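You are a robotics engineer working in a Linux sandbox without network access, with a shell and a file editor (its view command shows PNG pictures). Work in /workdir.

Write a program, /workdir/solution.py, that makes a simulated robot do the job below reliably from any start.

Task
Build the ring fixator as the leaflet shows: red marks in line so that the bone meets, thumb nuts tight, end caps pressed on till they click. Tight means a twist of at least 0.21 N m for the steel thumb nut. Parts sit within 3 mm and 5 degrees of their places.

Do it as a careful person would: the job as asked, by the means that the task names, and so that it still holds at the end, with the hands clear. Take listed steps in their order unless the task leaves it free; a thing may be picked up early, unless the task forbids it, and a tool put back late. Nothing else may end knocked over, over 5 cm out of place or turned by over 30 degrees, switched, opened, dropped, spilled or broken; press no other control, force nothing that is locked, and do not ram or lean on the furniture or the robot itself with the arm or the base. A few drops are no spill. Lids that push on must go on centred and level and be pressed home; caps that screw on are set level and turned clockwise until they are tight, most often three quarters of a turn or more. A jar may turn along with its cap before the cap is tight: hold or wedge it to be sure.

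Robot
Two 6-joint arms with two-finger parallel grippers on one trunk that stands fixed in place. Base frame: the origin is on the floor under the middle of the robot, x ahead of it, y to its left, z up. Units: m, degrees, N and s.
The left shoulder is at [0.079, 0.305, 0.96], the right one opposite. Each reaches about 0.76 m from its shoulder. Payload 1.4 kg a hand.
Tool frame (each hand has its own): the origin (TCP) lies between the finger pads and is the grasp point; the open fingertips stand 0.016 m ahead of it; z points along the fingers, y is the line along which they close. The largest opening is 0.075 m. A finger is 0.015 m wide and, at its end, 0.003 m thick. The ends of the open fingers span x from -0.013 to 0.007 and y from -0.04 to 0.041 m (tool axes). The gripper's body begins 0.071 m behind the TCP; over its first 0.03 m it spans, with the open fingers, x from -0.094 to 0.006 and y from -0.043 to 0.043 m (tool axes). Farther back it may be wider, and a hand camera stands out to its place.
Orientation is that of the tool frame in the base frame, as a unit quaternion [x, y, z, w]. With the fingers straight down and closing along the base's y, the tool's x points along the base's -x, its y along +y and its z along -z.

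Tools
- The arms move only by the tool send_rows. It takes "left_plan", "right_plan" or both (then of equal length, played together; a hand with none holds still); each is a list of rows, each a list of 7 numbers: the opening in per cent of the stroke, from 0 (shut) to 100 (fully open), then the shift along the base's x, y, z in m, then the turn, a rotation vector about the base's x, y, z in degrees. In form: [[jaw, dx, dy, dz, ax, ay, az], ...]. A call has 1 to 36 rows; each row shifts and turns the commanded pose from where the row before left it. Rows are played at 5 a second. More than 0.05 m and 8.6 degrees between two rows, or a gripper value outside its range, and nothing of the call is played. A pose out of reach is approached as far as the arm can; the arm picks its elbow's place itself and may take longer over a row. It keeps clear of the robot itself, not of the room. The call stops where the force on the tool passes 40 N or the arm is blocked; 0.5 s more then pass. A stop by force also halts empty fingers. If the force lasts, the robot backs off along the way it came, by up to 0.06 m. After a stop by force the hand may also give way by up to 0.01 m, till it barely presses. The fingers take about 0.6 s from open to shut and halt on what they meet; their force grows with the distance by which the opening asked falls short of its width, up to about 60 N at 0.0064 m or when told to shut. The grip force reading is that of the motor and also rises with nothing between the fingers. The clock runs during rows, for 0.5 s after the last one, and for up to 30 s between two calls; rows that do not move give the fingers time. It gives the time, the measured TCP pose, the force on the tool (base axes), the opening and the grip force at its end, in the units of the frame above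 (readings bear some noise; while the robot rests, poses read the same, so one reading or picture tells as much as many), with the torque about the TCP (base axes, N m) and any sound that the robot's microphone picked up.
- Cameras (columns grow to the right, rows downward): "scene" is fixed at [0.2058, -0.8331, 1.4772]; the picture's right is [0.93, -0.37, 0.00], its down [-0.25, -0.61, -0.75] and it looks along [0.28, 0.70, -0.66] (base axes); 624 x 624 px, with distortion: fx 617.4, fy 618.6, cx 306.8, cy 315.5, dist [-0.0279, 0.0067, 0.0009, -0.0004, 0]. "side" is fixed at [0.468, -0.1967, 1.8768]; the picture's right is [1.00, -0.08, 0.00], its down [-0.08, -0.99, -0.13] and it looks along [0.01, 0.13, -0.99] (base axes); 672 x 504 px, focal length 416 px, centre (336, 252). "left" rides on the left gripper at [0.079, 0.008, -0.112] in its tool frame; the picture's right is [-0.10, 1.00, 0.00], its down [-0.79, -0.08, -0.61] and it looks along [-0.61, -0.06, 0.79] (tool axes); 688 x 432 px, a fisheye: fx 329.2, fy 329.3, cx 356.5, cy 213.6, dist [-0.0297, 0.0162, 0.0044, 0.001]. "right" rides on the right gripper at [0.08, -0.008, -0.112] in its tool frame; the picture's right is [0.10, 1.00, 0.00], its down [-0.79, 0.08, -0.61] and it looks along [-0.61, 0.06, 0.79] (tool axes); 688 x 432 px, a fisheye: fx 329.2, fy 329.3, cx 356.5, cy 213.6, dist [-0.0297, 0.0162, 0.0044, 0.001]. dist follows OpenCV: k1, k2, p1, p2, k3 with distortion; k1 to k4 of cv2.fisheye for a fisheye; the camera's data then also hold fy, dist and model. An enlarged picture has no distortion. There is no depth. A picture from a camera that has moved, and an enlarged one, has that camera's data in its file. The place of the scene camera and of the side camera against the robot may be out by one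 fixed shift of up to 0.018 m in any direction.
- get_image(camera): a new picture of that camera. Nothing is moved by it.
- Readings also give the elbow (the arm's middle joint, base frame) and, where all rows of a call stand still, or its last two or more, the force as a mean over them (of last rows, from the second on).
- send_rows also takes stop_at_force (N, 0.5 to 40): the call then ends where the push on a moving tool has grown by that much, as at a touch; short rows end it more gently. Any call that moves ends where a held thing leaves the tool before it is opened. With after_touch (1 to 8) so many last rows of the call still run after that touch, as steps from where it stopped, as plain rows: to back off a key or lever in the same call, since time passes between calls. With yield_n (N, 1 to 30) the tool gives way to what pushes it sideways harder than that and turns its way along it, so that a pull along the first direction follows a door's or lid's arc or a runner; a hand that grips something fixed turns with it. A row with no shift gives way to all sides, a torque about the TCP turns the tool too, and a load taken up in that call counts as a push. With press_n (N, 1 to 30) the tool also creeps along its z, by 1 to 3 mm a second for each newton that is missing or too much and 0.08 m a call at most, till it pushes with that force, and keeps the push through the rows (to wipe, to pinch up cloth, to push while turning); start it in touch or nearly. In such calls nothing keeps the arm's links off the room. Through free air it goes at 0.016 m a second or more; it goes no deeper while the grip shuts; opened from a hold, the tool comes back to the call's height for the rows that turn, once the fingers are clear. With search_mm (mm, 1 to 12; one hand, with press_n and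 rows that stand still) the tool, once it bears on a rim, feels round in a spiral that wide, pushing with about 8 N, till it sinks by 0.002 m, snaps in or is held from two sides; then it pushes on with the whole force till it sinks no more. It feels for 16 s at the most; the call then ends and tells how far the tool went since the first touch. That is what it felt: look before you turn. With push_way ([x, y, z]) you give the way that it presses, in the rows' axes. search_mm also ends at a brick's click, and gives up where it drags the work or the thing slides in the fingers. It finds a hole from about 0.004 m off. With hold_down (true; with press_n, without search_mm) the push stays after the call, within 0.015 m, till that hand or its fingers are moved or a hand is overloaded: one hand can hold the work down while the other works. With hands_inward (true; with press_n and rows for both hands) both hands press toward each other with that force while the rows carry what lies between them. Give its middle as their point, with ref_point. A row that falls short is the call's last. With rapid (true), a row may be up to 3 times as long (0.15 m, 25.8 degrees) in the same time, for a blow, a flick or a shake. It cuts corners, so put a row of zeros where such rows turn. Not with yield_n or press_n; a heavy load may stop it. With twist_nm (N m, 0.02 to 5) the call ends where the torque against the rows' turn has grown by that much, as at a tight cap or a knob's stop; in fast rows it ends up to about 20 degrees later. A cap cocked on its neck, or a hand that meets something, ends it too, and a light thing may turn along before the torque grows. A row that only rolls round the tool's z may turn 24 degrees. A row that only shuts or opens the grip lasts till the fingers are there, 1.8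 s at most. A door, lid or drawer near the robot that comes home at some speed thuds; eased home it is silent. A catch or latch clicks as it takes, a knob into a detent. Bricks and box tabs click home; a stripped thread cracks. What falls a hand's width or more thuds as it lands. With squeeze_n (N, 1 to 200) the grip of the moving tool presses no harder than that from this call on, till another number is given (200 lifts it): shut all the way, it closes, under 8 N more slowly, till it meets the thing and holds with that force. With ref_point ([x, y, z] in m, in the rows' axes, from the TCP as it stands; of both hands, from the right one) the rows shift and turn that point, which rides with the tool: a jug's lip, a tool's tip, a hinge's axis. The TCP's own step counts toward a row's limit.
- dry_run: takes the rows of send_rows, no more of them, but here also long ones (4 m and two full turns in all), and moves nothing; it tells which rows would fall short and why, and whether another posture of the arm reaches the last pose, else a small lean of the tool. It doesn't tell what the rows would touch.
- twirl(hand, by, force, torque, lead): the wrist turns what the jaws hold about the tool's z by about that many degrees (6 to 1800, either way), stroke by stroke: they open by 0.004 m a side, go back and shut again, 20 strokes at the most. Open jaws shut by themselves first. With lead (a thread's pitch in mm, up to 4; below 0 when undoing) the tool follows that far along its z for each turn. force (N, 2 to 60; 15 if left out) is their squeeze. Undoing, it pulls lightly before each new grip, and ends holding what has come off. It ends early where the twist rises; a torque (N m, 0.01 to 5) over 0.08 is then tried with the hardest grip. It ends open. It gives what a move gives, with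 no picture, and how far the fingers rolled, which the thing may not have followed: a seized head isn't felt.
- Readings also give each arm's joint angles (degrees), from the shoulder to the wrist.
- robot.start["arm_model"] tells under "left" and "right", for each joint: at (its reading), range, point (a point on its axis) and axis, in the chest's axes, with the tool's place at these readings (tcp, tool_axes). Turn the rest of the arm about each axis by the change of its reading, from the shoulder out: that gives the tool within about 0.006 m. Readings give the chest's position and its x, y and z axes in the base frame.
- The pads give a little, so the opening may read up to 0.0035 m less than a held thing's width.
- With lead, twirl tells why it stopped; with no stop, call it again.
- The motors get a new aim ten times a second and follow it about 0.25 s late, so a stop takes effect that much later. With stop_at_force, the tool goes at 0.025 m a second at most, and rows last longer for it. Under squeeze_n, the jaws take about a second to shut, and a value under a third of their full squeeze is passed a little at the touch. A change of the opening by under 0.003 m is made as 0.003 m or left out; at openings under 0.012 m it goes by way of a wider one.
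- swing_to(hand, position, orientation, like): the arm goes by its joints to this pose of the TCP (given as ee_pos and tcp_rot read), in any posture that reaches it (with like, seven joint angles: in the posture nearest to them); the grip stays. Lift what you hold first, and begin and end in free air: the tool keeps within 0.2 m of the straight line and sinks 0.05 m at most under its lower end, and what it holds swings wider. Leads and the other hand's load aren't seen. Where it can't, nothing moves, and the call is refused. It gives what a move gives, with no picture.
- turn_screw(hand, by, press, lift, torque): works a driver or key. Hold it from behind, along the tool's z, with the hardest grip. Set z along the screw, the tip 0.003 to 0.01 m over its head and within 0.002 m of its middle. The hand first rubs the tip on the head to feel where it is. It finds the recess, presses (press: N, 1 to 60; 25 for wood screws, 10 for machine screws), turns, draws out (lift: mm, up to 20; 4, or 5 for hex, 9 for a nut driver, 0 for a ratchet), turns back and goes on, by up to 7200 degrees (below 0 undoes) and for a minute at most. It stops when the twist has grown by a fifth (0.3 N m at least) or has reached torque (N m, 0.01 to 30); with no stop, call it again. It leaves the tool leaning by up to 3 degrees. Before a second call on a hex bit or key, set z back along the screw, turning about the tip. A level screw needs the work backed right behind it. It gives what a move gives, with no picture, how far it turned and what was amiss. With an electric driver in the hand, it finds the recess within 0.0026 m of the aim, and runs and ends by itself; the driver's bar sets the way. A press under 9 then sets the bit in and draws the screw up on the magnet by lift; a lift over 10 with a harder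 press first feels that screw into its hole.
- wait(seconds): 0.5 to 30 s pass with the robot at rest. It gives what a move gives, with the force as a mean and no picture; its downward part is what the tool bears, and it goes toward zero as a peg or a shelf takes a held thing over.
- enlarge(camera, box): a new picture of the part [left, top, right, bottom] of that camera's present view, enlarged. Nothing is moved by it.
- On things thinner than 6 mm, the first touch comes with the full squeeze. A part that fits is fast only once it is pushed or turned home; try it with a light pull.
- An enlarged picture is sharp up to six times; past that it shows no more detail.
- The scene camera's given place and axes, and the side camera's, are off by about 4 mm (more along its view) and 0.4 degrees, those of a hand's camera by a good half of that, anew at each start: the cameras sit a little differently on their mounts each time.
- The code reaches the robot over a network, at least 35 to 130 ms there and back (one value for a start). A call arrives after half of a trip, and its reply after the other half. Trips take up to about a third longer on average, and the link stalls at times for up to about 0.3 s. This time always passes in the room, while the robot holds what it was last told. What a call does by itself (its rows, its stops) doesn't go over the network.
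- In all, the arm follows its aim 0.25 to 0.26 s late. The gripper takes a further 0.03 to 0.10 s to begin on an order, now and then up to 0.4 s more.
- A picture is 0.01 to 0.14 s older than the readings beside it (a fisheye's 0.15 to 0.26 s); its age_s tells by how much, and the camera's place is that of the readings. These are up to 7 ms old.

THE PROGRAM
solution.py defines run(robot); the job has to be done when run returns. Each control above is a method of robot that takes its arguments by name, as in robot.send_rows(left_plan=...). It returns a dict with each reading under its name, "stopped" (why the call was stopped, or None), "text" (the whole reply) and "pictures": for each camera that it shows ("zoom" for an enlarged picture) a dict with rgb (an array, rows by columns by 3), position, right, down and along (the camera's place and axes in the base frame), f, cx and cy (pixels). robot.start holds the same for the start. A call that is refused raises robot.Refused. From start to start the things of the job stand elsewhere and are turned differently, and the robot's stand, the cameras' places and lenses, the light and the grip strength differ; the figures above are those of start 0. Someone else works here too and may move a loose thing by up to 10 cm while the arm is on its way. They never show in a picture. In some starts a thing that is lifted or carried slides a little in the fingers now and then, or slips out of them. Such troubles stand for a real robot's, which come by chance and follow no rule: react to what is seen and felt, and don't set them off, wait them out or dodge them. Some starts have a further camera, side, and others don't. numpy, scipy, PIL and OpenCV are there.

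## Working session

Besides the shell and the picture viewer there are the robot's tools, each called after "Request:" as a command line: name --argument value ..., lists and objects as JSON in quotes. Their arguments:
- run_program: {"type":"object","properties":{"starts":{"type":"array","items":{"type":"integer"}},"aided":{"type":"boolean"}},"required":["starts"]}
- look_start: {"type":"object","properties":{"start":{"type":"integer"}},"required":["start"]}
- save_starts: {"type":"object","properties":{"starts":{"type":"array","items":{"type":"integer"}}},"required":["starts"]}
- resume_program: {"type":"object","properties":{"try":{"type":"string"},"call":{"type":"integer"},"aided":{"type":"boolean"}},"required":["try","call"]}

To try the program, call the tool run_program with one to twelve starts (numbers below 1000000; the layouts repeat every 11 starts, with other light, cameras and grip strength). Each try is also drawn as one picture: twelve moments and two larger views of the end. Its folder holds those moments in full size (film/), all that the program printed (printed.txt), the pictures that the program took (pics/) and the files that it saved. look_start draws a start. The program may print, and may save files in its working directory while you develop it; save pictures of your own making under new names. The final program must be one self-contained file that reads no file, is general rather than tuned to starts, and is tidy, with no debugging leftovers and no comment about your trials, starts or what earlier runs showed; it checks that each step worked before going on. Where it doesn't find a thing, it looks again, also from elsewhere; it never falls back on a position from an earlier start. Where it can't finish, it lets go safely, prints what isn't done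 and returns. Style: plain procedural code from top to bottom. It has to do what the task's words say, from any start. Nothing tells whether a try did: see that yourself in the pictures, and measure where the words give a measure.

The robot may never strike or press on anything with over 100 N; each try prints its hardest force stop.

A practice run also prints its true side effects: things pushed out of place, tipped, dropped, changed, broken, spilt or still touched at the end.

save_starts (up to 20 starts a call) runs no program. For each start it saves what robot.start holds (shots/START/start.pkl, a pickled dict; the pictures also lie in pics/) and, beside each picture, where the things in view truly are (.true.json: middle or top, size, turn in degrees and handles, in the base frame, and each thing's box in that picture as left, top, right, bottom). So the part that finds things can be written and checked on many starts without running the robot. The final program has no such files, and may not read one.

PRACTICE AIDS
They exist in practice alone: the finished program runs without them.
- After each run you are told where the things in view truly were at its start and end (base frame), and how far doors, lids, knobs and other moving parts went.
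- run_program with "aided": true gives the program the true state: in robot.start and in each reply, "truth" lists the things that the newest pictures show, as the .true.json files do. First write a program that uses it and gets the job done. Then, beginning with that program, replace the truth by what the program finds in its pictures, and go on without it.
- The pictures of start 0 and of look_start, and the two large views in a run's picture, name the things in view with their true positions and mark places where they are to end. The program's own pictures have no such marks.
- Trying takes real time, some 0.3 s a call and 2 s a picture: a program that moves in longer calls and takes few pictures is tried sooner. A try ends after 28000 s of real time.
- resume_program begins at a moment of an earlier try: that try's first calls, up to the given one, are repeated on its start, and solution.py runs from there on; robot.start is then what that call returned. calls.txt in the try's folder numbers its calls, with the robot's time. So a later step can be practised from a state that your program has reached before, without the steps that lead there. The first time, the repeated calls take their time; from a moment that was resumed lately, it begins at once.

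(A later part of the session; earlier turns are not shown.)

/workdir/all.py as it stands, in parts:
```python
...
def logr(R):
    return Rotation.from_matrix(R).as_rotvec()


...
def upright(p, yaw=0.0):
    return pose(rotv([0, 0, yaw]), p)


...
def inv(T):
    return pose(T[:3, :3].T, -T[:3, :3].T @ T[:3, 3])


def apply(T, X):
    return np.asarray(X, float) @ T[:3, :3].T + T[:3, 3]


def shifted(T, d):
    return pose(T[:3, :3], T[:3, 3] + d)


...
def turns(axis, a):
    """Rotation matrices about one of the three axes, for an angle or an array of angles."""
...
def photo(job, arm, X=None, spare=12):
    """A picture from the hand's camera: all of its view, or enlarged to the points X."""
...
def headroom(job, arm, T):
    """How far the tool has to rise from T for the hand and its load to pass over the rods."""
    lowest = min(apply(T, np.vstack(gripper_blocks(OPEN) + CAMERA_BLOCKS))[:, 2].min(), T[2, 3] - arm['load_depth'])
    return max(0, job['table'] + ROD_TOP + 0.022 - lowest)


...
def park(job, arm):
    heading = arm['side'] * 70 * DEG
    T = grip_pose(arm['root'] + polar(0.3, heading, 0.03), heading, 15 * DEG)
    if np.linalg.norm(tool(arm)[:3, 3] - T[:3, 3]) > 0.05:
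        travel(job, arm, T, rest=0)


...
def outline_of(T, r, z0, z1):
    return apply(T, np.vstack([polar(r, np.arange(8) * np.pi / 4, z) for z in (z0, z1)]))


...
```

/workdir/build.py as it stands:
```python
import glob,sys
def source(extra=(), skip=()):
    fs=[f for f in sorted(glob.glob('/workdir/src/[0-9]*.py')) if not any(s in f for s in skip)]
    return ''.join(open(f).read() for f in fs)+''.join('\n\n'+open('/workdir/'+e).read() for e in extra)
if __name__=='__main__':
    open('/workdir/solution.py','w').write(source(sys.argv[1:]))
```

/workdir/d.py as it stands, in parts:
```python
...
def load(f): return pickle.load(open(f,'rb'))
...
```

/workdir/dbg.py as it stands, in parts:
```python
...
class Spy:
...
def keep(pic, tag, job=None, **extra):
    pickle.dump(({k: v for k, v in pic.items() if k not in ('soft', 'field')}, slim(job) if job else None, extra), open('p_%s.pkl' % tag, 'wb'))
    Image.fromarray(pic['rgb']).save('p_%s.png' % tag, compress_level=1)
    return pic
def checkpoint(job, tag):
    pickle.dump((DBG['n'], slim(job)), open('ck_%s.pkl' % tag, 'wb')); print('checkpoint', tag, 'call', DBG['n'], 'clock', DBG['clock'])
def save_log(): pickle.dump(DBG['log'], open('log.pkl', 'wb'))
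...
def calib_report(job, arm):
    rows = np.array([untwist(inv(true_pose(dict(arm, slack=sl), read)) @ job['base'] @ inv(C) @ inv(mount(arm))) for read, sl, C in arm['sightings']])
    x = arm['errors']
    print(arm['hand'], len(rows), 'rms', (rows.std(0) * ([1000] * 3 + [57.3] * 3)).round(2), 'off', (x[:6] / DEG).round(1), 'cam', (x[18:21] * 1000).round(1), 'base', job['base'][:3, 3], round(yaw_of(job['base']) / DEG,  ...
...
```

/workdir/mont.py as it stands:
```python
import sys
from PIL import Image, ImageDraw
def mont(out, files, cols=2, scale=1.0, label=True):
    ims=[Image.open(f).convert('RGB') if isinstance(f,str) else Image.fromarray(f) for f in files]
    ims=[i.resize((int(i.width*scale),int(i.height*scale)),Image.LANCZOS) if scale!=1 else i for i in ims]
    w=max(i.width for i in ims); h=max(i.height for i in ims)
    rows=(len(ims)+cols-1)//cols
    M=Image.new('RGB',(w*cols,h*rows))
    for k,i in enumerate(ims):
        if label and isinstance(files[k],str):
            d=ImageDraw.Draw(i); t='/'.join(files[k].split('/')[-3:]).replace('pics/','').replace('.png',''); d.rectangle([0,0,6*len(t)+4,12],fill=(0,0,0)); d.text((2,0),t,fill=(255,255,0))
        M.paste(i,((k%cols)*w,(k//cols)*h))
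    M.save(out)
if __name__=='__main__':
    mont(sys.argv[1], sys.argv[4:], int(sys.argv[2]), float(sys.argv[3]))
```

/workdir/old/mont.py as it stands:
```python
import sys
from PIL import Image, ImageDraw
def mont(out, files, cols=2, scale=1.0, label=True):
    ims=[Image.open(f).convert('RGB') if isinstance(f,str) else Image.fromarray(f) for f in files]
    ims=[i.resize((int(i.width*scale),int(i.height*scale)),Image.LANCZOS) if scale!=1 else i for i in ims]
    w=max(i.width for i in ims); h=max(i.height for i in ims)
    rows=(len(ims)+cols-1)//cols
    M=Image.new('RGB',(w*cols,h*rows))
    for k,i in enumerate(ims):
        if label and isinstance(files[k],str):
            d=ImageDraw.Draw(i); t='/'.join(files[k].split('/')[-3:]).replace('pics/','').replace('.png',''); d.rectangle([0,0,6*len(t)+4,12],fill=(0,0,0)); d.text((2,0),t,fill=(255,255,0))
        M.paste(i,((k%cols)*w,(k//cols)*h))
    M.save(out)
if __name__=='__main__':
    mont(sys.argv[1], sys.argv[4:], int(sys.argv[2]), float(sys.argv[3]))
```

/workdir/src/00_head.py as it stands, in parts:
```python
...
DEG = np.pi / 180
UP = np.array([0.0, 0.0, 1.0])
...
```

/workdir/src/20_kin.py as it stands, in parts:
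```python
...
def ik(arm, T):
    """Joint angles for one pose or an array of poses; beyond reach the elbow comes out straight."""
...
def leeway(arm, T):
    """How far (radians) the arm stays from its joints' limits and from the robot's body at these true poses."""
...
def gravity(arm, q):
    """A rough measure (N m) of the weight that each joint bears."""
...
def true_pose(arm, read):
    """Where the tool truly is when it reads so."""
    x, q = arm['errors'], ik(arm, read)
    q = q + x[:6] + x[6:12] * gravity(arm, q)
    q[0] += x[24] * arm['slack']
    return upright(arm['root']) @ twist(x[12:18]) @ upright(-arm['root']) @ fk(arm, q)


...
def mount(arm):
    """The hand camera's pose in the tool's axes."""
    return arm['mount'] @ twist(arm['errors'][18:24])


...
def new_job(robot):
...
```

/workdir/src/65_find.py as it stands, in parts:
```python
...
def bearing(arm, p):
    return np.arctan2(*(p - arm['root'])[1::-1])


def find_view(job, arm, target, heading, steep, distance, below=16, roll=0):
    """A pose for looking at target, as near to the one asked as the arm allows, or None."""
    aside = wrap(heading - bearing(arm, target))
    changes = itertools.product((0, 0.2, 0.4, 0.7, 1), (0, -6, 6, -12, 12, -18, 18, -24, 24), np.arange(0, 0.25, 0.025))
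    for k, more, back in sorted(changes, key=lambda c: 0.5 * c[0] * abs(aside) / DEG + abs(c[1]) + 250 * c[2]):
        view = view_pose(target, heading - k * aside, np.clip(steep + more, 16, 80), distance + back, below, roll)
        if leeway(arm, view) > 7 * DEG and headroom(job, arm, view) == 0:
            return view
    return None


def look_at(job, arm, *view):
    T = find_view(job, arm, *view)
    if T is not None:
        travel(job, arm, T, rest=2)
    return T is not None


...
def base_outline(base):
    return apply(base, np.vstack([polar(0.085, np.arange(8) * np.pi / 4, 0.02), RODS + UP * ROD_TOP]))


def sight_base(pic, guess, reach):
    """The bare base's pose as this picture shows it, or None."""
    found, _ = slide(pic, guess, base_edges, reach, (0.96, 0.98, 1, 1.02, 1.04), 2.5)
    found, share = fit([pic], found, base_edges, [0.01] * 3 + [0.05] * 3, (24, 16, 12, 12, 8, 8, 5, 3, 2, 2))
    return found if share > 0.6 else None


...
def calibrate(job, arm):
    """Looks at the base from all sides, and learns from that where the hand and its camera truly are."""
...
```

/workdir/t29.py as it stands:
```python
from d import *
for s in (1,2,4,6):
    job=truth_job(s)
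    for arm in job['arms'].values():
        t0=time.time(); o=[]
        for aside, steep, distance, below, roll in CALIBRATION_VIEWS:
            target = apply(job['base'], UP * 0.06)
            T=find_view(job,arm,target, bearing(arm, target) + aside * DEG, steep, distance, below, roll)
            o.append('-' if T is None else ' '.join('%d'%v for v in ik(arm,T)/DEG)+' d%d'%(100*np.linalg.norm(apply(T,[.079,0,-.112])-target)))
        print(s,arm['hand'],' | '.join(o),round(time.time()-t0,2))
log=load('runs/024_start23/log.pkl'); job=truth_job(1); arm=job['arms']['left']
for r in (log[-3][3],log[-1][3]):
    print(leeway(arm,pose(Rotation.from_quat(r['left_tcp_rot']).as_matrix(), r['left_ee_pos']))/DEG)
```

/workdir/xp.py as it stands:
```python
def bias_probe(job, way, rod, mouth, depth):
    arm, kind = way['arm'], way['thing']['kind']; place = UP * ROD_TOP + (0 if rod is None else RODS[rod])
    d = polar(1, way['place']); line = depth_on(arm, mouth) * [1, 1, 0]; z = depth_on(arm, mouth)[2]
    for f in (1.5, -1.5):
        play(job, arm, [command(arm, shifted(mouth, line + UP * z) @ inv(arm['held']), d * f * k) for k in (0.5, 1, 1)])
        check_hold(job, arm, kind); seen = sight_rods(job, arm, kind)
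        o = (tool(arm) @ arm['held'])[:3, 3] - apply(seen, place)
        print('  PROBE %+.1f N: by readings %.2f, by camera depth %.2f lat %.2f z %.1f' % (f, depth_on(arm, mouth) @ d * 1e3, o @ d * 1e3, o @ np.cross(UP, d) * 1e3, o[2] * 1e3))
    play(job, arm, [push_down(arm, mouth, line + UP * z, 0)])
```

```bash
cd /workdir && python3 - <<'E'
s=open('src/65_find.py').read()
s=s.replace('''        if leeway(arm, view) > 7 * DEG and headroom(job, arm, view) == 0:
            return view
''','''        lift = headroom(job, arm, view)
        if lift < 0.07 and leeway(arm, shifted(view, UP * lift)) > 7 * DEG:
            return shifted(view, UP * lift)
''')
open('src/65_find.py','w').write(s)
E
python3 t29.py | cut -c1-260
cat > e17.py <<'E'
def run(robot):
    robot = Spy(robot); job = new_job(robot); L, R = job['arms']['left'], job['arms']['right']
    try:
        park(job, R)
        for arm in (L, R):
            calibrate(job, arm); calib_report(job, arm)
            for v, aside in enumerate((0, 35)):
                for i, (x, y) in enumerate(((0.42, 0.2), (0.6, 0.2), (0.6, 0.4), (0.42, 0.4))):
                    c = np.array([x, job['base'][1, 3] + arm['side'] * y, job['table'] + 0.02])
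                    if look_at(job, arm, c, bearing(arm, c) + aside * DEG * arm['side'], 55, 0.34):
                        keep(photo(job, arm, outline_of(upright(c), 0.13, -0.02, 0.02), 0), '%s%d%d' % (arm['hand'][0], v, i), job, centre=c)
                    else: print('no view', c)
            if arm is L and abs(job['base'][0, 3] - 0.533) < 0.025 and abs(job['base'][1, 3]) < 0.02:
                rng = np.random.default_rng(1); arm['extra'] = []
                for i in range(24):
                    target = apply(job['base'], UP * 0.06)
                    if look_at(job, arm, target, bearing(arm, target) + rng.uniform(-60, 60) * DEG, rng.uniform(20, 60), rng.uniform(0.26, 0.36), 16, rng.uniform(-25, 25)):
                        pic = photo(job, arm, base_outline(job['base'])); found = sight_base(pic, job['base'], 50)
                        if found is not None: arm['extra'].append((pic['read'], arm['slack'], inv(pic['pose']) @ found))
            park(job, arm)
        checkpoint(job, 'cal')
    except Exception: traceback.print_exc()
    save_log()
E
python3 build.py dbg.py xp.py e17.py
```

```text
1 left -15 0 106 59 0 0 d33 | -30 12 95 60 -11 -19 d30 | -27 5 103 61 -21 -80 d29 | -35 -32 139 38 -29 -55 d33 | -15 -13 119 47 0 0 d32 | 5 -32 139 38 29 55 d33 | -2 5 103 61 21 80 d29 | 0 12 95 60 11 19 d30 | -15 22 84 73 0 0 d29 | - 0.24
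1 right 53 50 36 72 0 0 d32 | 42 52 35 67 -13 -1 d31 | 47 50 39 66 -17 -49 d30 | 44 19 94 26 -22 -45 d33 | 53 8 114 6 0 0 d34 | 61 19 94 26 22 45 d33 | 58 50 39 66 17 49 d30 | 64 52 35 67 13 1 d31 | 53 44 49 61 0 0 d31 | 53 9 94 43 0 0 d42 0.07
2 left -34 52 32 74 0 0 d32 | -45 54 31 69 -13 -1 d31 | -39 51 36 67 -17 -49 d30 | -42 20 93 27 -22 -45 d33 | -34 9 113 6 0 0 d34 | -26 20 93 27 22 45 d33 | -29 51 36 67 17 49 d30 | -23 54 31 69 13 1 d31 | -34 45 47 62 0 0 d31 | -34 10 93 43 0 0 d42 0.07
2 right 25 32 66 60 0 0 d32 | 13 50 37 73 -12 -8 d31 | 19 47 43 74 -17 -62 d29 | 15 8 107 24 -23 -46 d33 | 25 -2 125 5 0 0 d34 | 34 8 107 24 23 46 d33 | 31 47 43 74 17 62 d29 | 37 50 37 73 12 8 d31 | 25 40 55 65 0 0 d31 | 25 0 106 42 0 0 d42 0.03
4 left -32 42 46 76 0 0 d33 | -45 51 35 76 -14 -15 d31 | -38 42 51 70 -17 -62 d29 | -42 5 110 24 -23 -46 d33 | -32 -5 128 6 0 0 d34 | -22 5 110 24 23 46 d33 | -26 42 51 70 17 62 d29 | -19 51 35 76 14 15 d31 | -32 50 37 79 0 0 d30 | -32 -3 109 42 0 0 d42 0.02
4 right 32 42 46 76 0 0 d33 | 19 51 34 76 -14 -15 d31 | 26 42 51 70 -17 -62 d29 | 22 6 110 24 -23 -46 d33 | 32 -5 128 6 0 0 d34 | 42 6 110 24 23 46 d33 | 38 42 51 70 17 62 d29 | 45 51 34 76 14 15 d31 | 32 50 37 79 0 0 d30 | 32 -3 109 42 0 0 d42 0.02
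6 left -6 8 96 60 0 0 d33 | -20 20 84 62 -11 -17 d30 | -17 13 94 62 -21 -79 d29 | -23 -23 135 32 -27 -52 d33 | -6 -13 124 37 0 0 d32 | 9 -23 135 32 27 52 d33 | 4 13 94 62 21 79 d29 | 7 20 84 62 11 17 d30 | -6 31 70 77 0 0 d29 | -6 0 88 77 0 0 d42 0.05
6 right 52 44 52 50 0 0 d34 | 43 49 42 55 -10 9 d33 | 44 56 31 58 -25 -48 d30 | 45 35 70 34 -21 -44 d33 | 52 23 95 10 0 0 d34 | 59 35 70 34 21 44 d33 | 60 56 31 58 25 48 d30 | 61 49 42 55 10 -9 d33 | 52 49 40 65 0 0 d36 | 52 26 73 48 0 0 d42 0.27
16.728851195460233
-8.289539445699715
```

Request:
run_program --starts '[22,23,24,26,28,32]' --aided true

```text
start 22: the program ran to its end; ended at 111 s after 81 calls; force stops 0; side effects: none; picture: runs/025_start22/film.png
truly, at the start (base frame, m): fixator base middle [0.533, -0.1, 0.826], turned -90.0 degrees; blue fixator ring middle [0.548, 0.1, 0.788], turned -35.0 degrees; gold fixator ring middle [0.484, -0.293, 0.786], turned -177.0 degrees; long spacer middle [0.448, 0.313, 0.775], turned -118.0 degrees; short spacer middle [0.473, 0.361, 0.768], turned -118.0 degrees; steel collar middle [0.488, -0.435, 0.752], turned -102.0 degrees; long spacer middle [0.496, 0.287, 0.775], turned -118.0 degrees; short spacer middle [0.522, 0.335, 0.768], turned -118.0 degrees; steel collar middle [0.542, -0.446, 0.752], turned -102.0 degrees; long spacer middle [0.545, 0.261, 0.775], turned -118.0 degrees; short spacer middle [0.57, 0.31, 0.768], turned -118.0 degrees; steel collar middle [0.596, -0.457, 0.752], turned -102.0 degrees; steel thumb nut middle [0.478, -0.484, 0.755], turned -102.0 degrees; end cap middle [0.468, -0.533, 0.756], turned -102.0 degrees; steel thumb nut middle [0.532, -0.495, 0.755], turned -102.0 degrees; end cap middle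 [0.522, -0.544, 0.756], turned -102.0 degrees
truly, at the end (base frame, m): fixator base middle [0.533, -0.1, 0.826], turned -90.0 degrees; blue fixator ring middle [0.548, 0.1, 0.788], turned -35.0 degrees; gold fixator ring middle [0.484, -0.293, 0.786], turned -177.0 degrees; long spacer middle [0.448, 0.313, 0.775], turned -118.0 degrees; short spacer middle [0.473, 0.361, 0.768], turned -118.0 degrees; steel collar middle [0.488, -0.435, 0.752], turned -102.0 degrees; long spacer middle [0.496, 0.287, 0.775], turned -118.0 degrees; short spacer middle [0.522, 0.335, 0.768], turned -118.0 degrees; steel collar middle [0.542, -0.446, 0.752], turned -102.0 degrees; long spacer middle [0.545, 0.261, 0.775], turned -118.0 degrees; short spacer middle [0.57, 0.31, 0.768], turned -118.0 degrees; steel collar middle [0.596, -0.457, 0.752], turned -102.0 degrees; steel thumb nut middle [0.478, -0.484, 0.755], turned -102.0 degrees; end cap middle [0.468, -0.533, 0.756], turned -102.0 degrees; steel thumb nut middle [0.532, -0.495, 0.755], turned -102.0 degrees; end cap middle [0.522, -0.544, 0.756], turned -102.0 degrees
left 10 rms [0.27 0.49 0.29 0.05 0.04 0.08] off [-0.   0.1 -0.4  0.1 -0.7 -2.1] cam [ 0.9 -1.8  1.9] base [ 0.5353 -0.0995  0.7411] 0.27
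right 10 rms [0.27 0.34 0.14 0.06 0.03 0.07] off [ 0.2 -0.2 -0.1 -1.  -0.   1.7] cam [-1.1  1.6  1.8] base [ 0.5353 -0.0995  0.7411] 0.27
checkpoint cal call 81 clock 111.2

start 23: the program ran to its end; ended at 120 s after 81 calls; force stops 0; side effects: none; picture: runs/025_start23/film.png
truly, at the start (base frame, m): fixator base middle [0.433, 0.2, 0.826], turned -90.0 degrees; blue fixator ring middle [0.449, 0.4, 0.788], turned -35.0 degrees; gold fixator ring middle [0.555, -0.011, 0.786], turned -161.0 degrees; long spacer middle [0.472, 0.578, 0.775], turned -94.0 degrees; short spacer middle [0.476, 0.632, 0.768], turned -94.0 degrees; steel collar middle [0.281, -0.145, 0.752], turned -89.0 degrees; long spacer middle [0.527, 0.574, 0.775], turned -94.0 degrees; short spacer middle [0.531, 0.628, 0.768], turned -94.0 degrees; steel collar middle [0.336, -0.144, 0.752], turned -89.0 degrees; long spacer middle [0.582, 0.57, 0.775], turned -94.0 degrees; short spacer middle [0.586, 0.624, 0.768], turned -94.0 degrees; steel collar middle [0.391, -0.143, 0.752], turned -89.0 degrees; steel thumb nut middle [0.282, -0.195, 0.755], turned -89.0 degrees; end cap middle [0.283, -0.245, 0.756], turned -89.0 degrees; steel thumb nut middle [0.337, -0.194, 0.755], turned -89.0 degrees; end cap middle [0.337, -0.244, 0.756], turned -89.0 degrees
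truly, at the end (base frame, m): fixator base middle [0.433, 0.2, 0.826], turned -90.0 degrees; blue fixator ring middle [0.449, 0.4, 0.788], turned -35.0 degrees; gold fixator ring middle [0.555, -0.011, 0.786], turned -161.0 degrees; long spacer middle [0.472, 0.578, 0.775], turned -94.0 degrees; short spacer middle [0.476, 0.632, 0.768], turned -94.0 degrees; steel collar middle [0.281, -0.145, 0.752], turned -89.0 degrees; long spacer middle [0.527, 0.574, 0.775], turned -94.0 degrees; short spacer middle [0.531, 0.628, 0.768], turned -94.0 degrees; steel collar middle [0.336, -0.144, 0.752], turned -89.0 degrees; long spacer middle [0.582, 0.57, 0.775], turned -94.0 degrees; short spacer middle [0.586, 0.624, 0.768], turned -94.0 degrees; steel collar middle [0.391, -0.143, 0.752], turned -89.0 degrees; steel thumb nut middle [0.282, -0.195, 0.755], turned -89.0 degrees; end cap middle [0.283, -0.245, 0.756], turned -89.0 degrees; steel thumb nut middle [0.337, -0.194, 0.755], turned -89.0 degrees; end cap middle [0.337, -0.244, 0.756], turned -89.0 degrees
left 9 rms [0.17 0.36 0.14 0.08 0.03 0.09] off [-0.  -0.1 -0.1 -2.7 -3.1 -0.4] cam [-2.1  0.6 -3.7] base [0.445  0.2071 0.738 ] 0.85
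right 10 rms [0.19 0.37 0.26 0.04 0.04 0.06] off [ 1.2  0.3 -0.4 -2.3  1.4  1.5] cam [ 0.3  0.3 -6.2] base [0.445  0.2071 0.738 ] 0.85
checkpoint cal call 81 clock 119.5

start 24: the program ran to its end; ended at 32 s after 32 calls; force stops 0; side effects: none; picture: runs/025_start24/film.png
truly, at the start (base frame, m): fixator base middle [0.578, -0.054, 0.826], turned -90.0 degrees; blue fixator ring middle [0.62, 0.159, 0.788], turned -11.0 degrees; gold fixator ring middle [0.487, -0.275, 0.786], turned -178.0 degrees; long spacer middle [0.495, 0.304, 0.775], turned -56.0 degrees; short spacer middle [0.464, 0.35, 0.768], turned -56.0 degrees; steel collar middle [0.509, -0.398, 0.752], turned -95.0 degrees; long spacer middle [0.541, 0.335, 0.775], turned -56.0 degrees; short spacer middle [0.51, 0.38, 0.768], turned -56.0 degrees; steel collar middle [0.564, -0.402, 0.752], turned -95.0 degrees; long spacer middle [0.586, 0.366, 0.775], turned -56.0 degrees; short spacer middle [0.556, 0.411, 0.768], turned -56.0 degrees; steel collar middle [0.619, -0.407, 0.752], turned -95.0 degrees; steel thumb nut middle [0.505, -0.448, 0.755], turned -95.0 degrees; end cap middle [0.501, -0.498, 0.756], turned -95.0 degrees; steel thumb nut middle [0.56, -0.452, 0.755], turned -95.0 degrees; end cap middle [0.556, -0.502, 0.756], turned -95.0 degrees
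truly, at the end (base frame, m): fixator base middle [0.578, -0.054, 0.826], turned -90.0 degrees; blue fixator ring middle [0.62, 0.159, 0.788], turned -11.0 degrees; gold fixator ring middle [0.487, -0.275, 0.786], turned -178.0 degrees; long spacer middle [0.495, 0.304, 0.775], turned -56.0 degrees; short spacer middle [0.464, 0.35, 0.768], turned -56.0 degrees; steel collar middle [0.509, -0.398, 0.752], turned -95.0 degrees; long spacer middle [0.541, 0.335, 0.775], turned -56.0 degrees; short spacer middle [0.51, 0.38, 0.768], turned -56.0 degrees; steel collar middle [0.564, -0.402, 0.752], turned -95.0 degrees; long spacer middle [0.586, 0.366, 0.775], turned -56.0 degrees; short spacer middle [0.556, 0.411, 0.768], turned -56.0 degrees; steel collar middle [0.619, -0.407, 0.752], turned -95.0 degrees; steel thumb nut middle [0.505, -0.448, 0.755], turned -95.0 degrees; end cap middle [0.501, -0.498, 0.756], turned -95.0 degrees; steel thumb nut middle [0.56, -0.452, 0.755], turned -95.0 degrees; end cap middle [0.556, -0.502, 0.756], turned -95.0 degrees
Traceback (most recent call last):
  File "solution.py", line 1184, in run
    calibrate(job, arm); calib_report(job, arm)
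    ~~~~~~~~~^^^^^^^^^^
  File "solution.py", line 896, in calibrate
    raise Unfinished('the base could not be seen well enough')
<run_path>.Unfinished: the base could not be seen well enough

start 26: the program ran to its end; ended at 187 s after 129 calls; force stops 0; side effects: none; picture: runs/025_start26/film.png
truly, at the start (base frame, m): fixator base middle [0.533, 0.0, 0.826], turned -90.0 degrees; blue fixator ring middle [0.657, 0.206, 0.788], turned -5.0 degrees; gold fixator ring middle [0.652, -0.21, 0.786], turned -166.0 degrees; long spacer middle [0.37, 0.297, 0.775], turned -111.0 degrees; short spacer middle [0.389, 0.348, 0.768], turned -111.0 degrees; steel collar middle [0.405, -0.37, 0.752], turned -86.0 degrees; long spacer middle [0.421, 0.277, 0.775], turned -111.0 degrees; short spacer middle [0.441, 0.328, 0.768], turned -111.0 degrees; steel collar middle [0.459, -0.367, 0.752], turned -86.0 degrees; long spacer middle [0.473, 0.257, 0.775], turned -111.0 degrees; short spacer middle [0.492, 0.309, 0.768], turned -111.0 degrees; steel collar middle [0.514, -0.363, 0.752], turned -86.0 degrees; steel thumb nut middle [0.408, -0.42, 0.755], turned -86.0 degrees; end cap middle [0.411, -0.47, 0.756], turned -86.0 degrees; steel thumb nut middle [0.463, -0.416, 0.755], turned -86.0 degrees; end cap middle [0.466, -0.466, 0.756], turned -86.0 degrees
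truly, at the end (base frame, m): fixator base middle [0.533, 0.0, 0.826], turned -90.0 degrees; blue fixator ring middle [0.657, 0.206, 0.788], turned -5.0 degrees; gold fixator ring middle [0.652, -0.21, 0.786], turned -166.0 degrees; long spacer middle [0.37, 0.297, 0.775], turned -111.0 degrees; short spacer middle [0.389, 0.348, 0.768], turned -111.0 degrees; steel collar middle [0.405, -0.37, 0.752], turned -86.0 degrees; long spacer middle [0.421, 0.277, 0.775], turned -111.0 degrees; short spacer middle [0.441, 0.328, 0.768], turned -111.0 degrees; steel collar middle [0.459, -0.367, 0.752], turned -86.0 degrees; long spacer middle [0.473, 0.257, 0.775], turned -111.0 degrees; short spacer middle [0.492, 0.309, 0.768], turned -111.0 degrees; steel collar middle [0.514, -0.363, 0.752], turned -86.0 degrees; steel thumb nut middle [0.408, -0.42, 0.755], turned -86.0 degrees; end cap middle [0.411, -0.47, 0.756], turned -86.0 degrees; steel thumb nut middle [0.463, -0.416, 0.755], turned -86.0 degrees; end cap middle [0.466, -0.466, 0.756], turned -86.0 degrees
left 10 rms [1.08 1.76 0.55 0.05 0.05 0.09] off [ 0.  -0.  -0.5 -4.3 -1.3  0. ] cam [-0.  -3.4 -0.4] base [0.5511 0.002  0.7365] -0.03
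right 10 rms [0.32 0.34 0.29 0.05 0.03 0.06] off [-0.1 -0.2 -0.1  3.   0.3 -0.3] cam [-0.9 -0.8  0.1] base [0.5511 0.002  0.7365] -0.03
checkpoint cal call 129 clock 187.4

start 28: the program ran to its end; ended at 113 s after 83 calls; force stops 0; side effects: none; picture: runs/025_start28/film.png
truly, at the start (base frame, m): fixator base middle [0.483, 0.25, 0.826], turned -90.0 degrees; blue fixator ring middle [0.504, 0.447, 0.788], turned -9.0 degrees; gold fixator ring middle [0.525, 0.068, 0.786], turned -176.0 degrees; long spacer middle [0.512, 0.584, 0.775], turned -81.0 degrees; short spacer middle [0.503, 0.638, 0.768], turned -81.0 degrees; steel collar middle [0.414, -0.101, 0.752], turned -122.0 degrees; long spacer middle [0.566, 0.593, 0.775], turned -81.0 degrees; short spacer middle [0.557, 0.647, 0.768], turned -81.0 degrees; steel collar middle [0.461, -0.13, 0.752], turned -122.0 degrees; long spacer middle [0.621, 0.602, 0.775], turned -81.0 degrees; short spacer middle [0.612, 0.656, 0.768], turned -81.0 degrees; steel collar middle [0.508, -0.159, 0.752], turned -122.0 degrees; steel thumb nut middle [0.388, -0.143, 0.755], turned -122.0 degrees; end cap middle [0.361, -0.185, 0.756], turned -122.0 degrees; steel thumb nut middle [0.435, -0.172, 0.755], turned -122.0 degrees; end cap middle [0.408, -0.215, 0.756], turned -122.0 degrees
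truly, at the end (base frame, m): fixator base middle [0.483, 0.25, 0.826], turned -90.0 degrees; blue fixator ring middle [0.504, 0.447, 0.788], turned -9.0 degrees; gold fixator ring middle [0.525, 0.068, 0.786], turned -176.0 degrees; long spacer middle [0.512, 0.584, 0.775], turned -81.0 degrees; short spacer middle [0.503, 0.638, 0.768], turned -81.0 degrees; steel collar middle [0.414, -0.101, 0.752], turned -122.0 degrees; long spacer middle [0.566, 0.593, 0.775], turned -81.0 degrees; short spacer middle [0.557, 0.647, 0.768], turned -81.0 degrees; steel collar middle [0.461, -0.13, 0.752], turned -122.0 degrees; long spacer middle [0.621, 0.602, 0.775], turned -81.0 degrees; short spacer middle [0.612, 0.656, 0.768], turned -81.0 degrees; steel collar middle [0.508, -0.159, 0.752], turned -122.0 degrees; steel thumb nut middle [0.388, -0.143, 0.755], turned -122.0 degrees; end cap middle [0.361, -0.185, 0.756], turned -122.0 degrees; steel thumb nut middle [0.435, -0.172, 0.755], turned -122.0 degrees; end cap middle [0.408, -0.215, 0.756], turned -122.0 degrees
left 10 rms [0.21 0.32 0.18 0.04 0.05 0.04] off [ 0.  -0.4 -0.2 -3.6 -0.3  0.9] cam [1.2 1.7 0.1] base [0.4974 0.2518 0.7393] 0.02
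right 10 rms [0.23 0.25 0.23 0.04 0.03 0.08] off [-0.1  0.3  0.  -1.2 -0.4 -0.3] cam [-0.9 -0.6 -1. ] base [0.4974 0.2518 0.7393] 0.02
checkpoint cal call 83 clock 113.1

start 32: the program ran to its end; ended at 118 s after 81 calls; force stops 0; side effects: none; picture: runs/025_start32/film.png
truly, at the start (base frame, m): fixator base middle [0.533, 0.2, 0.826], turned -90.0 degrees; blue fixator ring middle [0.446, 0.397, 0.788], turned -70.0 degrees; gold fixator ring middle [0.522, 0.011, 0.786], turned -169.0 degrees; long spacer middle [0.424, 0.578, 0.775], turned -85.0 degrees; short spacer middle [0.419, 0.633, 0.768], turned -85.0 degrees; steel collar middle [0.46, -0.152, 0.752], turned -83.0 degrees; long spacer middle [0.479, 0.583, 0.775], turned -85.0 degrees; short spacer middle [0.474, 0.638, 0.768], turned -85.0 degrees; steel collar middle [0.515, -0.145, 0.752], turned -83.0 degrees; long spacer middle [0.533, 0.588, 0.775], turned -85.0 degrees; short spacer middle [0.529, 0.642, 0.768], turned -85.0 degrees; steel collar middle [0.569, -0.138, 0.752], turned -83.0 degrees; steel thumb nut middle [0.466, -0.201, 0.755], turned -83.0 degrees; end cap middle [0.472, -0.251, 0.756], turned -83.0 degrees; steel thumb nut middle [0.521, -0.194, 0.755], turned -83.0 degrees; end cap middle [0.527, -0.244, 0.756], turned -83.0 degrees
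truly, at the end (base frame, m): fixator base middle [0.533, 0.2, 0.826], turned -90.0 degrees; blue fixator ring middle [0.446, 0.397, 0.788], turned -70.0 degrees; gold fixator ring middle [0.522, 0.011, 0.786], turned -169.0 degrees; long spacer middle [0.424, 0.578, 0.775], turned -85.0 degrees; short spacer middle [0.419, 0.633, 0.768], turned -85.0 degrees; steel collar middle [0.46, -0.152, 0.752], turned -83.0 degrees; long spacer middle [0.479, 0.583, 0.775], turned -85.0 degrees; short spacer middle [0.474, 0.638, 0.768], turned -85.0 degrees; steel collar middle [0.515, -0.145, 0.752], turned -83.0 degrees; long spacer middle [0.533, 0.588, 0.775], turned -85.0 degrees; short spacer middle [0.529, 0.642, 0.768], turned -85.0 degrees; steel collar middle [0.569, -0.138, 0.752], turned -83.0 degrees; steel thumb nut middle [0.466, -0.201, 0.755], turned -83.0 degrees; end cap middle [0.472, -0.251, 0.756], turned -83.0 degrees; steel thumb nut middle [0.521, -0.194, 0.755], turned -83.0 degrees; end cap middle [0.527, -0.244, 0.756], turned -83.0 degrees
left 10 rms [0.2  0.19 0.12 0.06 0.03 0.06] off [ 0.  -0.3 -0.3 -1.4 -0.  -5.5] cam [-0.4 -0.4  0.2] base [0.5401 0.1972 0.7414] 0.33
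right 10 rms [0.12 0.16 0.17 0.03 0.02 0.03] off [ 0.2 -0.1 -0.3 -0.9 -0.1  2.8] cam [ 2.3  0.8 -0.1] base [0.5401 0.1972 0.7414] 0.33
checkpoint cal call 81 clock 118.3
```

```bash
cd /workdir && python3 mont.py tmp/m.png 4 0.6 $(ls runs/025_start24/pics/*.png | grep -v 000_ | head -8); cat > t34.py <<'E'
from d import *
n,job=load('runs/025_start26/ck_cal.pkl'); arm=job['arms']['left']
S=arm['sightings']+arm['extra']
for i,(read,sl,C) in enumerate(S):
    T=true_pose(dict(arm,slack=sl),read); P=job['base']@inv(C)@inv(mount(arm)); q=ik(arm,read); H=turns(2,q[0])
    print(i,(q/DEG).round(), '%.1f'%sl, 'miss(rad,tan,z)',((P[:3,3]-T[:3,3])@H*1000).round(1), (logr(P[:3,:3]@T[:3,:3].T)@H/DEG).round(2), gravity(arm,q)[3:].round(2))
E
python3 t34.py
```

```text
0 [-32.  37.  59.  68.  -0.  -0.] -1.0 miss(rad,tan,z) [-0.6 -0.8  0.5] [ 0.1  -0.06  0.  ] [ 0.29  0.   -0.  ]
1 [-43.  51.  37.  78. -11.  -9.] 1.0 miss(rad,tan,z) [-0.2  0.3 -0.3] [ 0.04 -0.01 -0.03] [ 0.28  0.09 -0.01]
2 [-38.  49.  41.  79. -17. -63.] -1.0 miss(rad,tan,z) [-0.9  0.3  0.1] [ 0.02 -0.02 -0.04] [0.24 0.1  0.  ]
3 [-41.  10. 108.  28. -22. -47.] 1.0 miss(rad,tan,z) [0.5 0.1 0.3] [-0.04  0.02 -0.12] [0.71 0.13 0.01]
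4 [-32.  -1. 126.   9.   1.  -1.] -1.0 miss(rad,tan,z) [ 0.2 -0.3 -0.1] [-0.02  0.03  0.02] [ 0.91 -0.01  0.  ]
5 [-22.   9. 108.  28.  25.  46.] -1.0 miss(rad,tan,z) [-0.6 -0.6  0. ] [-0.03 -0.01  0.03] [ 0.71 -0.15 -0.01]
6 [-25.  47.  43.  78.  19.  62.] 1.0 miss(rad,tan,z) [ 0.7  1.1 -0.4] [0.03 0.07 0.03] [ 0.24 -0.12 -0.  ]
7 [-20.  50.  37.  78.  14.   9.] -1.0 miss(rad,tan,z) [ 4.7  4.2 -1. ] [-0.01  0.14  0.23] [ 0.27 -0.12  0.01]
8 [-31.  40.  57.  69.   2.  -0.] 1.0 miss(rad,tan,z) [-0.2 -1.1  0.5] [ 0.05 -0.03 -0.07] [ 0.27 -0.01  0.  ]
9 [-31.  -1. 107.  46.   1.   0.] -0.1 miss(rad,tan,z) [ 0.1 -0.  -0.3] [-0.06 -0.03  0.06] [ 0.55 -0.01  0.  ]
10 [-37.  41.  54.  67.  -2.  15.] 1.0 miss(rad,tan,z) [-0.7 -1.5  0.3] [ 0.06 -0.07 -0.04] [ 0.36  0.03 -0.01]
11 [-20.  23.  86.  49.  19.  25.] -1.0 miss(rad,tan,z) [-0.4 -0.6  0.8] [ 0.   -0.03  0.06] [ 0.45 -0.13  0.01]
12 [-37.  -1. 123.  16.  -7.  -6.] 1.0 miss(rad,tan,z) [ 0.5 -0.7 -0.3] [-0.07  0.   -0.15] [ 0.85  0.04 -0.  ]
13 [-26.  41.  54.  67.  11.  21.] -1.0 miss(rad,tan,z) [-1.1 -0.4  0.8] [ 0.07 -0.1   0.1 ] [ 0.34 -0.07  0.  ]
14 [-17.  53.  35.  78.  28.  42.] -1.0 miss(rad,tan,z) [ 6.3  5.6 -0.5] [-0.01  0.16  0.39] [ 0.28 -0.21  0.01]
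15 [-50.  32.  72.  53. -26. -19.] 1.0 miss(rad,tan,z) [ 0.3 -0.7 -0. ] [ 0.08  0.04 -0.13] [ 0.44  0.2  -0.02]
16 [-37.  43.  49.  76. -11. -48.] -1.0 miss(rad,tan,z) [-0.8  0.2  0.6] [ 0.08 -0.06 -0.01] [0.22 0.05 0.  ]
17 [-21.  48.  42.  76.  13.  14.] -1.0 miss(rad,tan,z) [ 2.9  2.5 -0.2] [0.04 0.03 0.17] [ 0.26 -0.1   0.01]
18 [-38.  47.  41.  79.  -3.   5.] 1.0 miss(rad,tan,z) [-0.8 -2.4  0.2] [ 0.02 -0.06 -0.22] [ 0.23  0.03 -0.  ]
19 [-17.  48.  42.  75.  21.  22.] -1.0 miss(rad,tan,z) [ 3.5  3.5 -0.6] [0.02 0.12 0.32] [ 0.28 -0.16  0.01]
20 [-32.  37.  61.  67.  -5. -29.] 1.0 miss(rad,tan,z) [-0.1 -0.1  0.5] [-0.   -0.06 -0.06] [0.3  0.01 0.  ]
21 [-46.  49.  40.  77. -21. -39.] 1.0 miss(rad,tan,z) [-0.7 -1.1  0.5] [ 0.08 -0.03 -0.16] [ 0.25  0.15 -0.01]
22 [-23.  41.  53.  76.  18.  62.] -1.0 miss(rad,tan,z) [-1.6 -0.9  0.6] [ 0.04 -0.08  0.03] [ 0.2  -0.11 -0.  ]
23 [-22.  55.  30.  80.  13.   9.] -1.0 miss(rad,tan,z) [ 7.3  6.1 -1.1] [-0.01  0.09  0.3 ] [ 0.29 -0.11  0.01]
24 [-45.  41.  53.  75. -20. -55.] 1.0 miss(rad,tan,z) [-0.4 -0.5  0.2] [ 0.03 -0.01 -0.15] [ 0.22  0.13 -0.  ]
25 [-15.   8. 112.  25.  32.  43.] -1.0 miss(rad,tan,z) [-0.6 -0.4  0.5] [-0.09  0.04  0.02] [ 0.69 -0.2  -0.  ]
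26 [-47.  38.  62.  60. -29. -42.] 1.0 miss(rad,tan,z) [ 0.1 -0.5  0.6] [ 0.08 -0.02 -0.11] [ 0.39  0.2  -0.01]
27 [-37.  50.  38.  77. -11. -34.] -1.0 miss(rad,tan,z) [ 0.8  2.1 -0.1] [0.   0.   0.08] [ 0.3   0.07 -0.  ]
28 [-45.  30.  74.  64. -26. -81.] 1.0 miss(rad,tan,z) [-0.4  0.7  0.3] [ 0.02  0.02 -0.07] [0.26 0.17 0.01]
29 [-44.  36.  60.  68. -11. -11.] -1.0 miss(rad,tan,z) [-0.5 -0.3  0.4] [ 0.06 -0.09 -0.02] [ 0.31  0.09 -0.01]
30 [-39.   8. 107.  34. -15. -36.] -1.0 miss(rad,tan,z) [0.5 0.3 0.1] [-0.05  0.03 -0.06] [0.64 0.09 0.01]
31 [-54.  15.  99.  44. -38. -70.] 1.0 miss(rad,tan,z) [-0.2  0.6 -0. ] [ 0.09  0.04 -0.12] [0.44 0.26 0.01]
32 [-18.  17.  95.  40.  17.   7.] -1.0 miss(rad,tan,z) [ 0.2 -0.2  0.8] [-0.01  0.03  0.05] [ 0.57 -0.13  0.01]
33 [-22.  10. 111.  17.  17.  11.] 1.0 miss(rad,tan,z) [ 0.2 -0.7  0.6] [-0.05  0.05  0.01] [ 0.83 -0.11  0.01]
```

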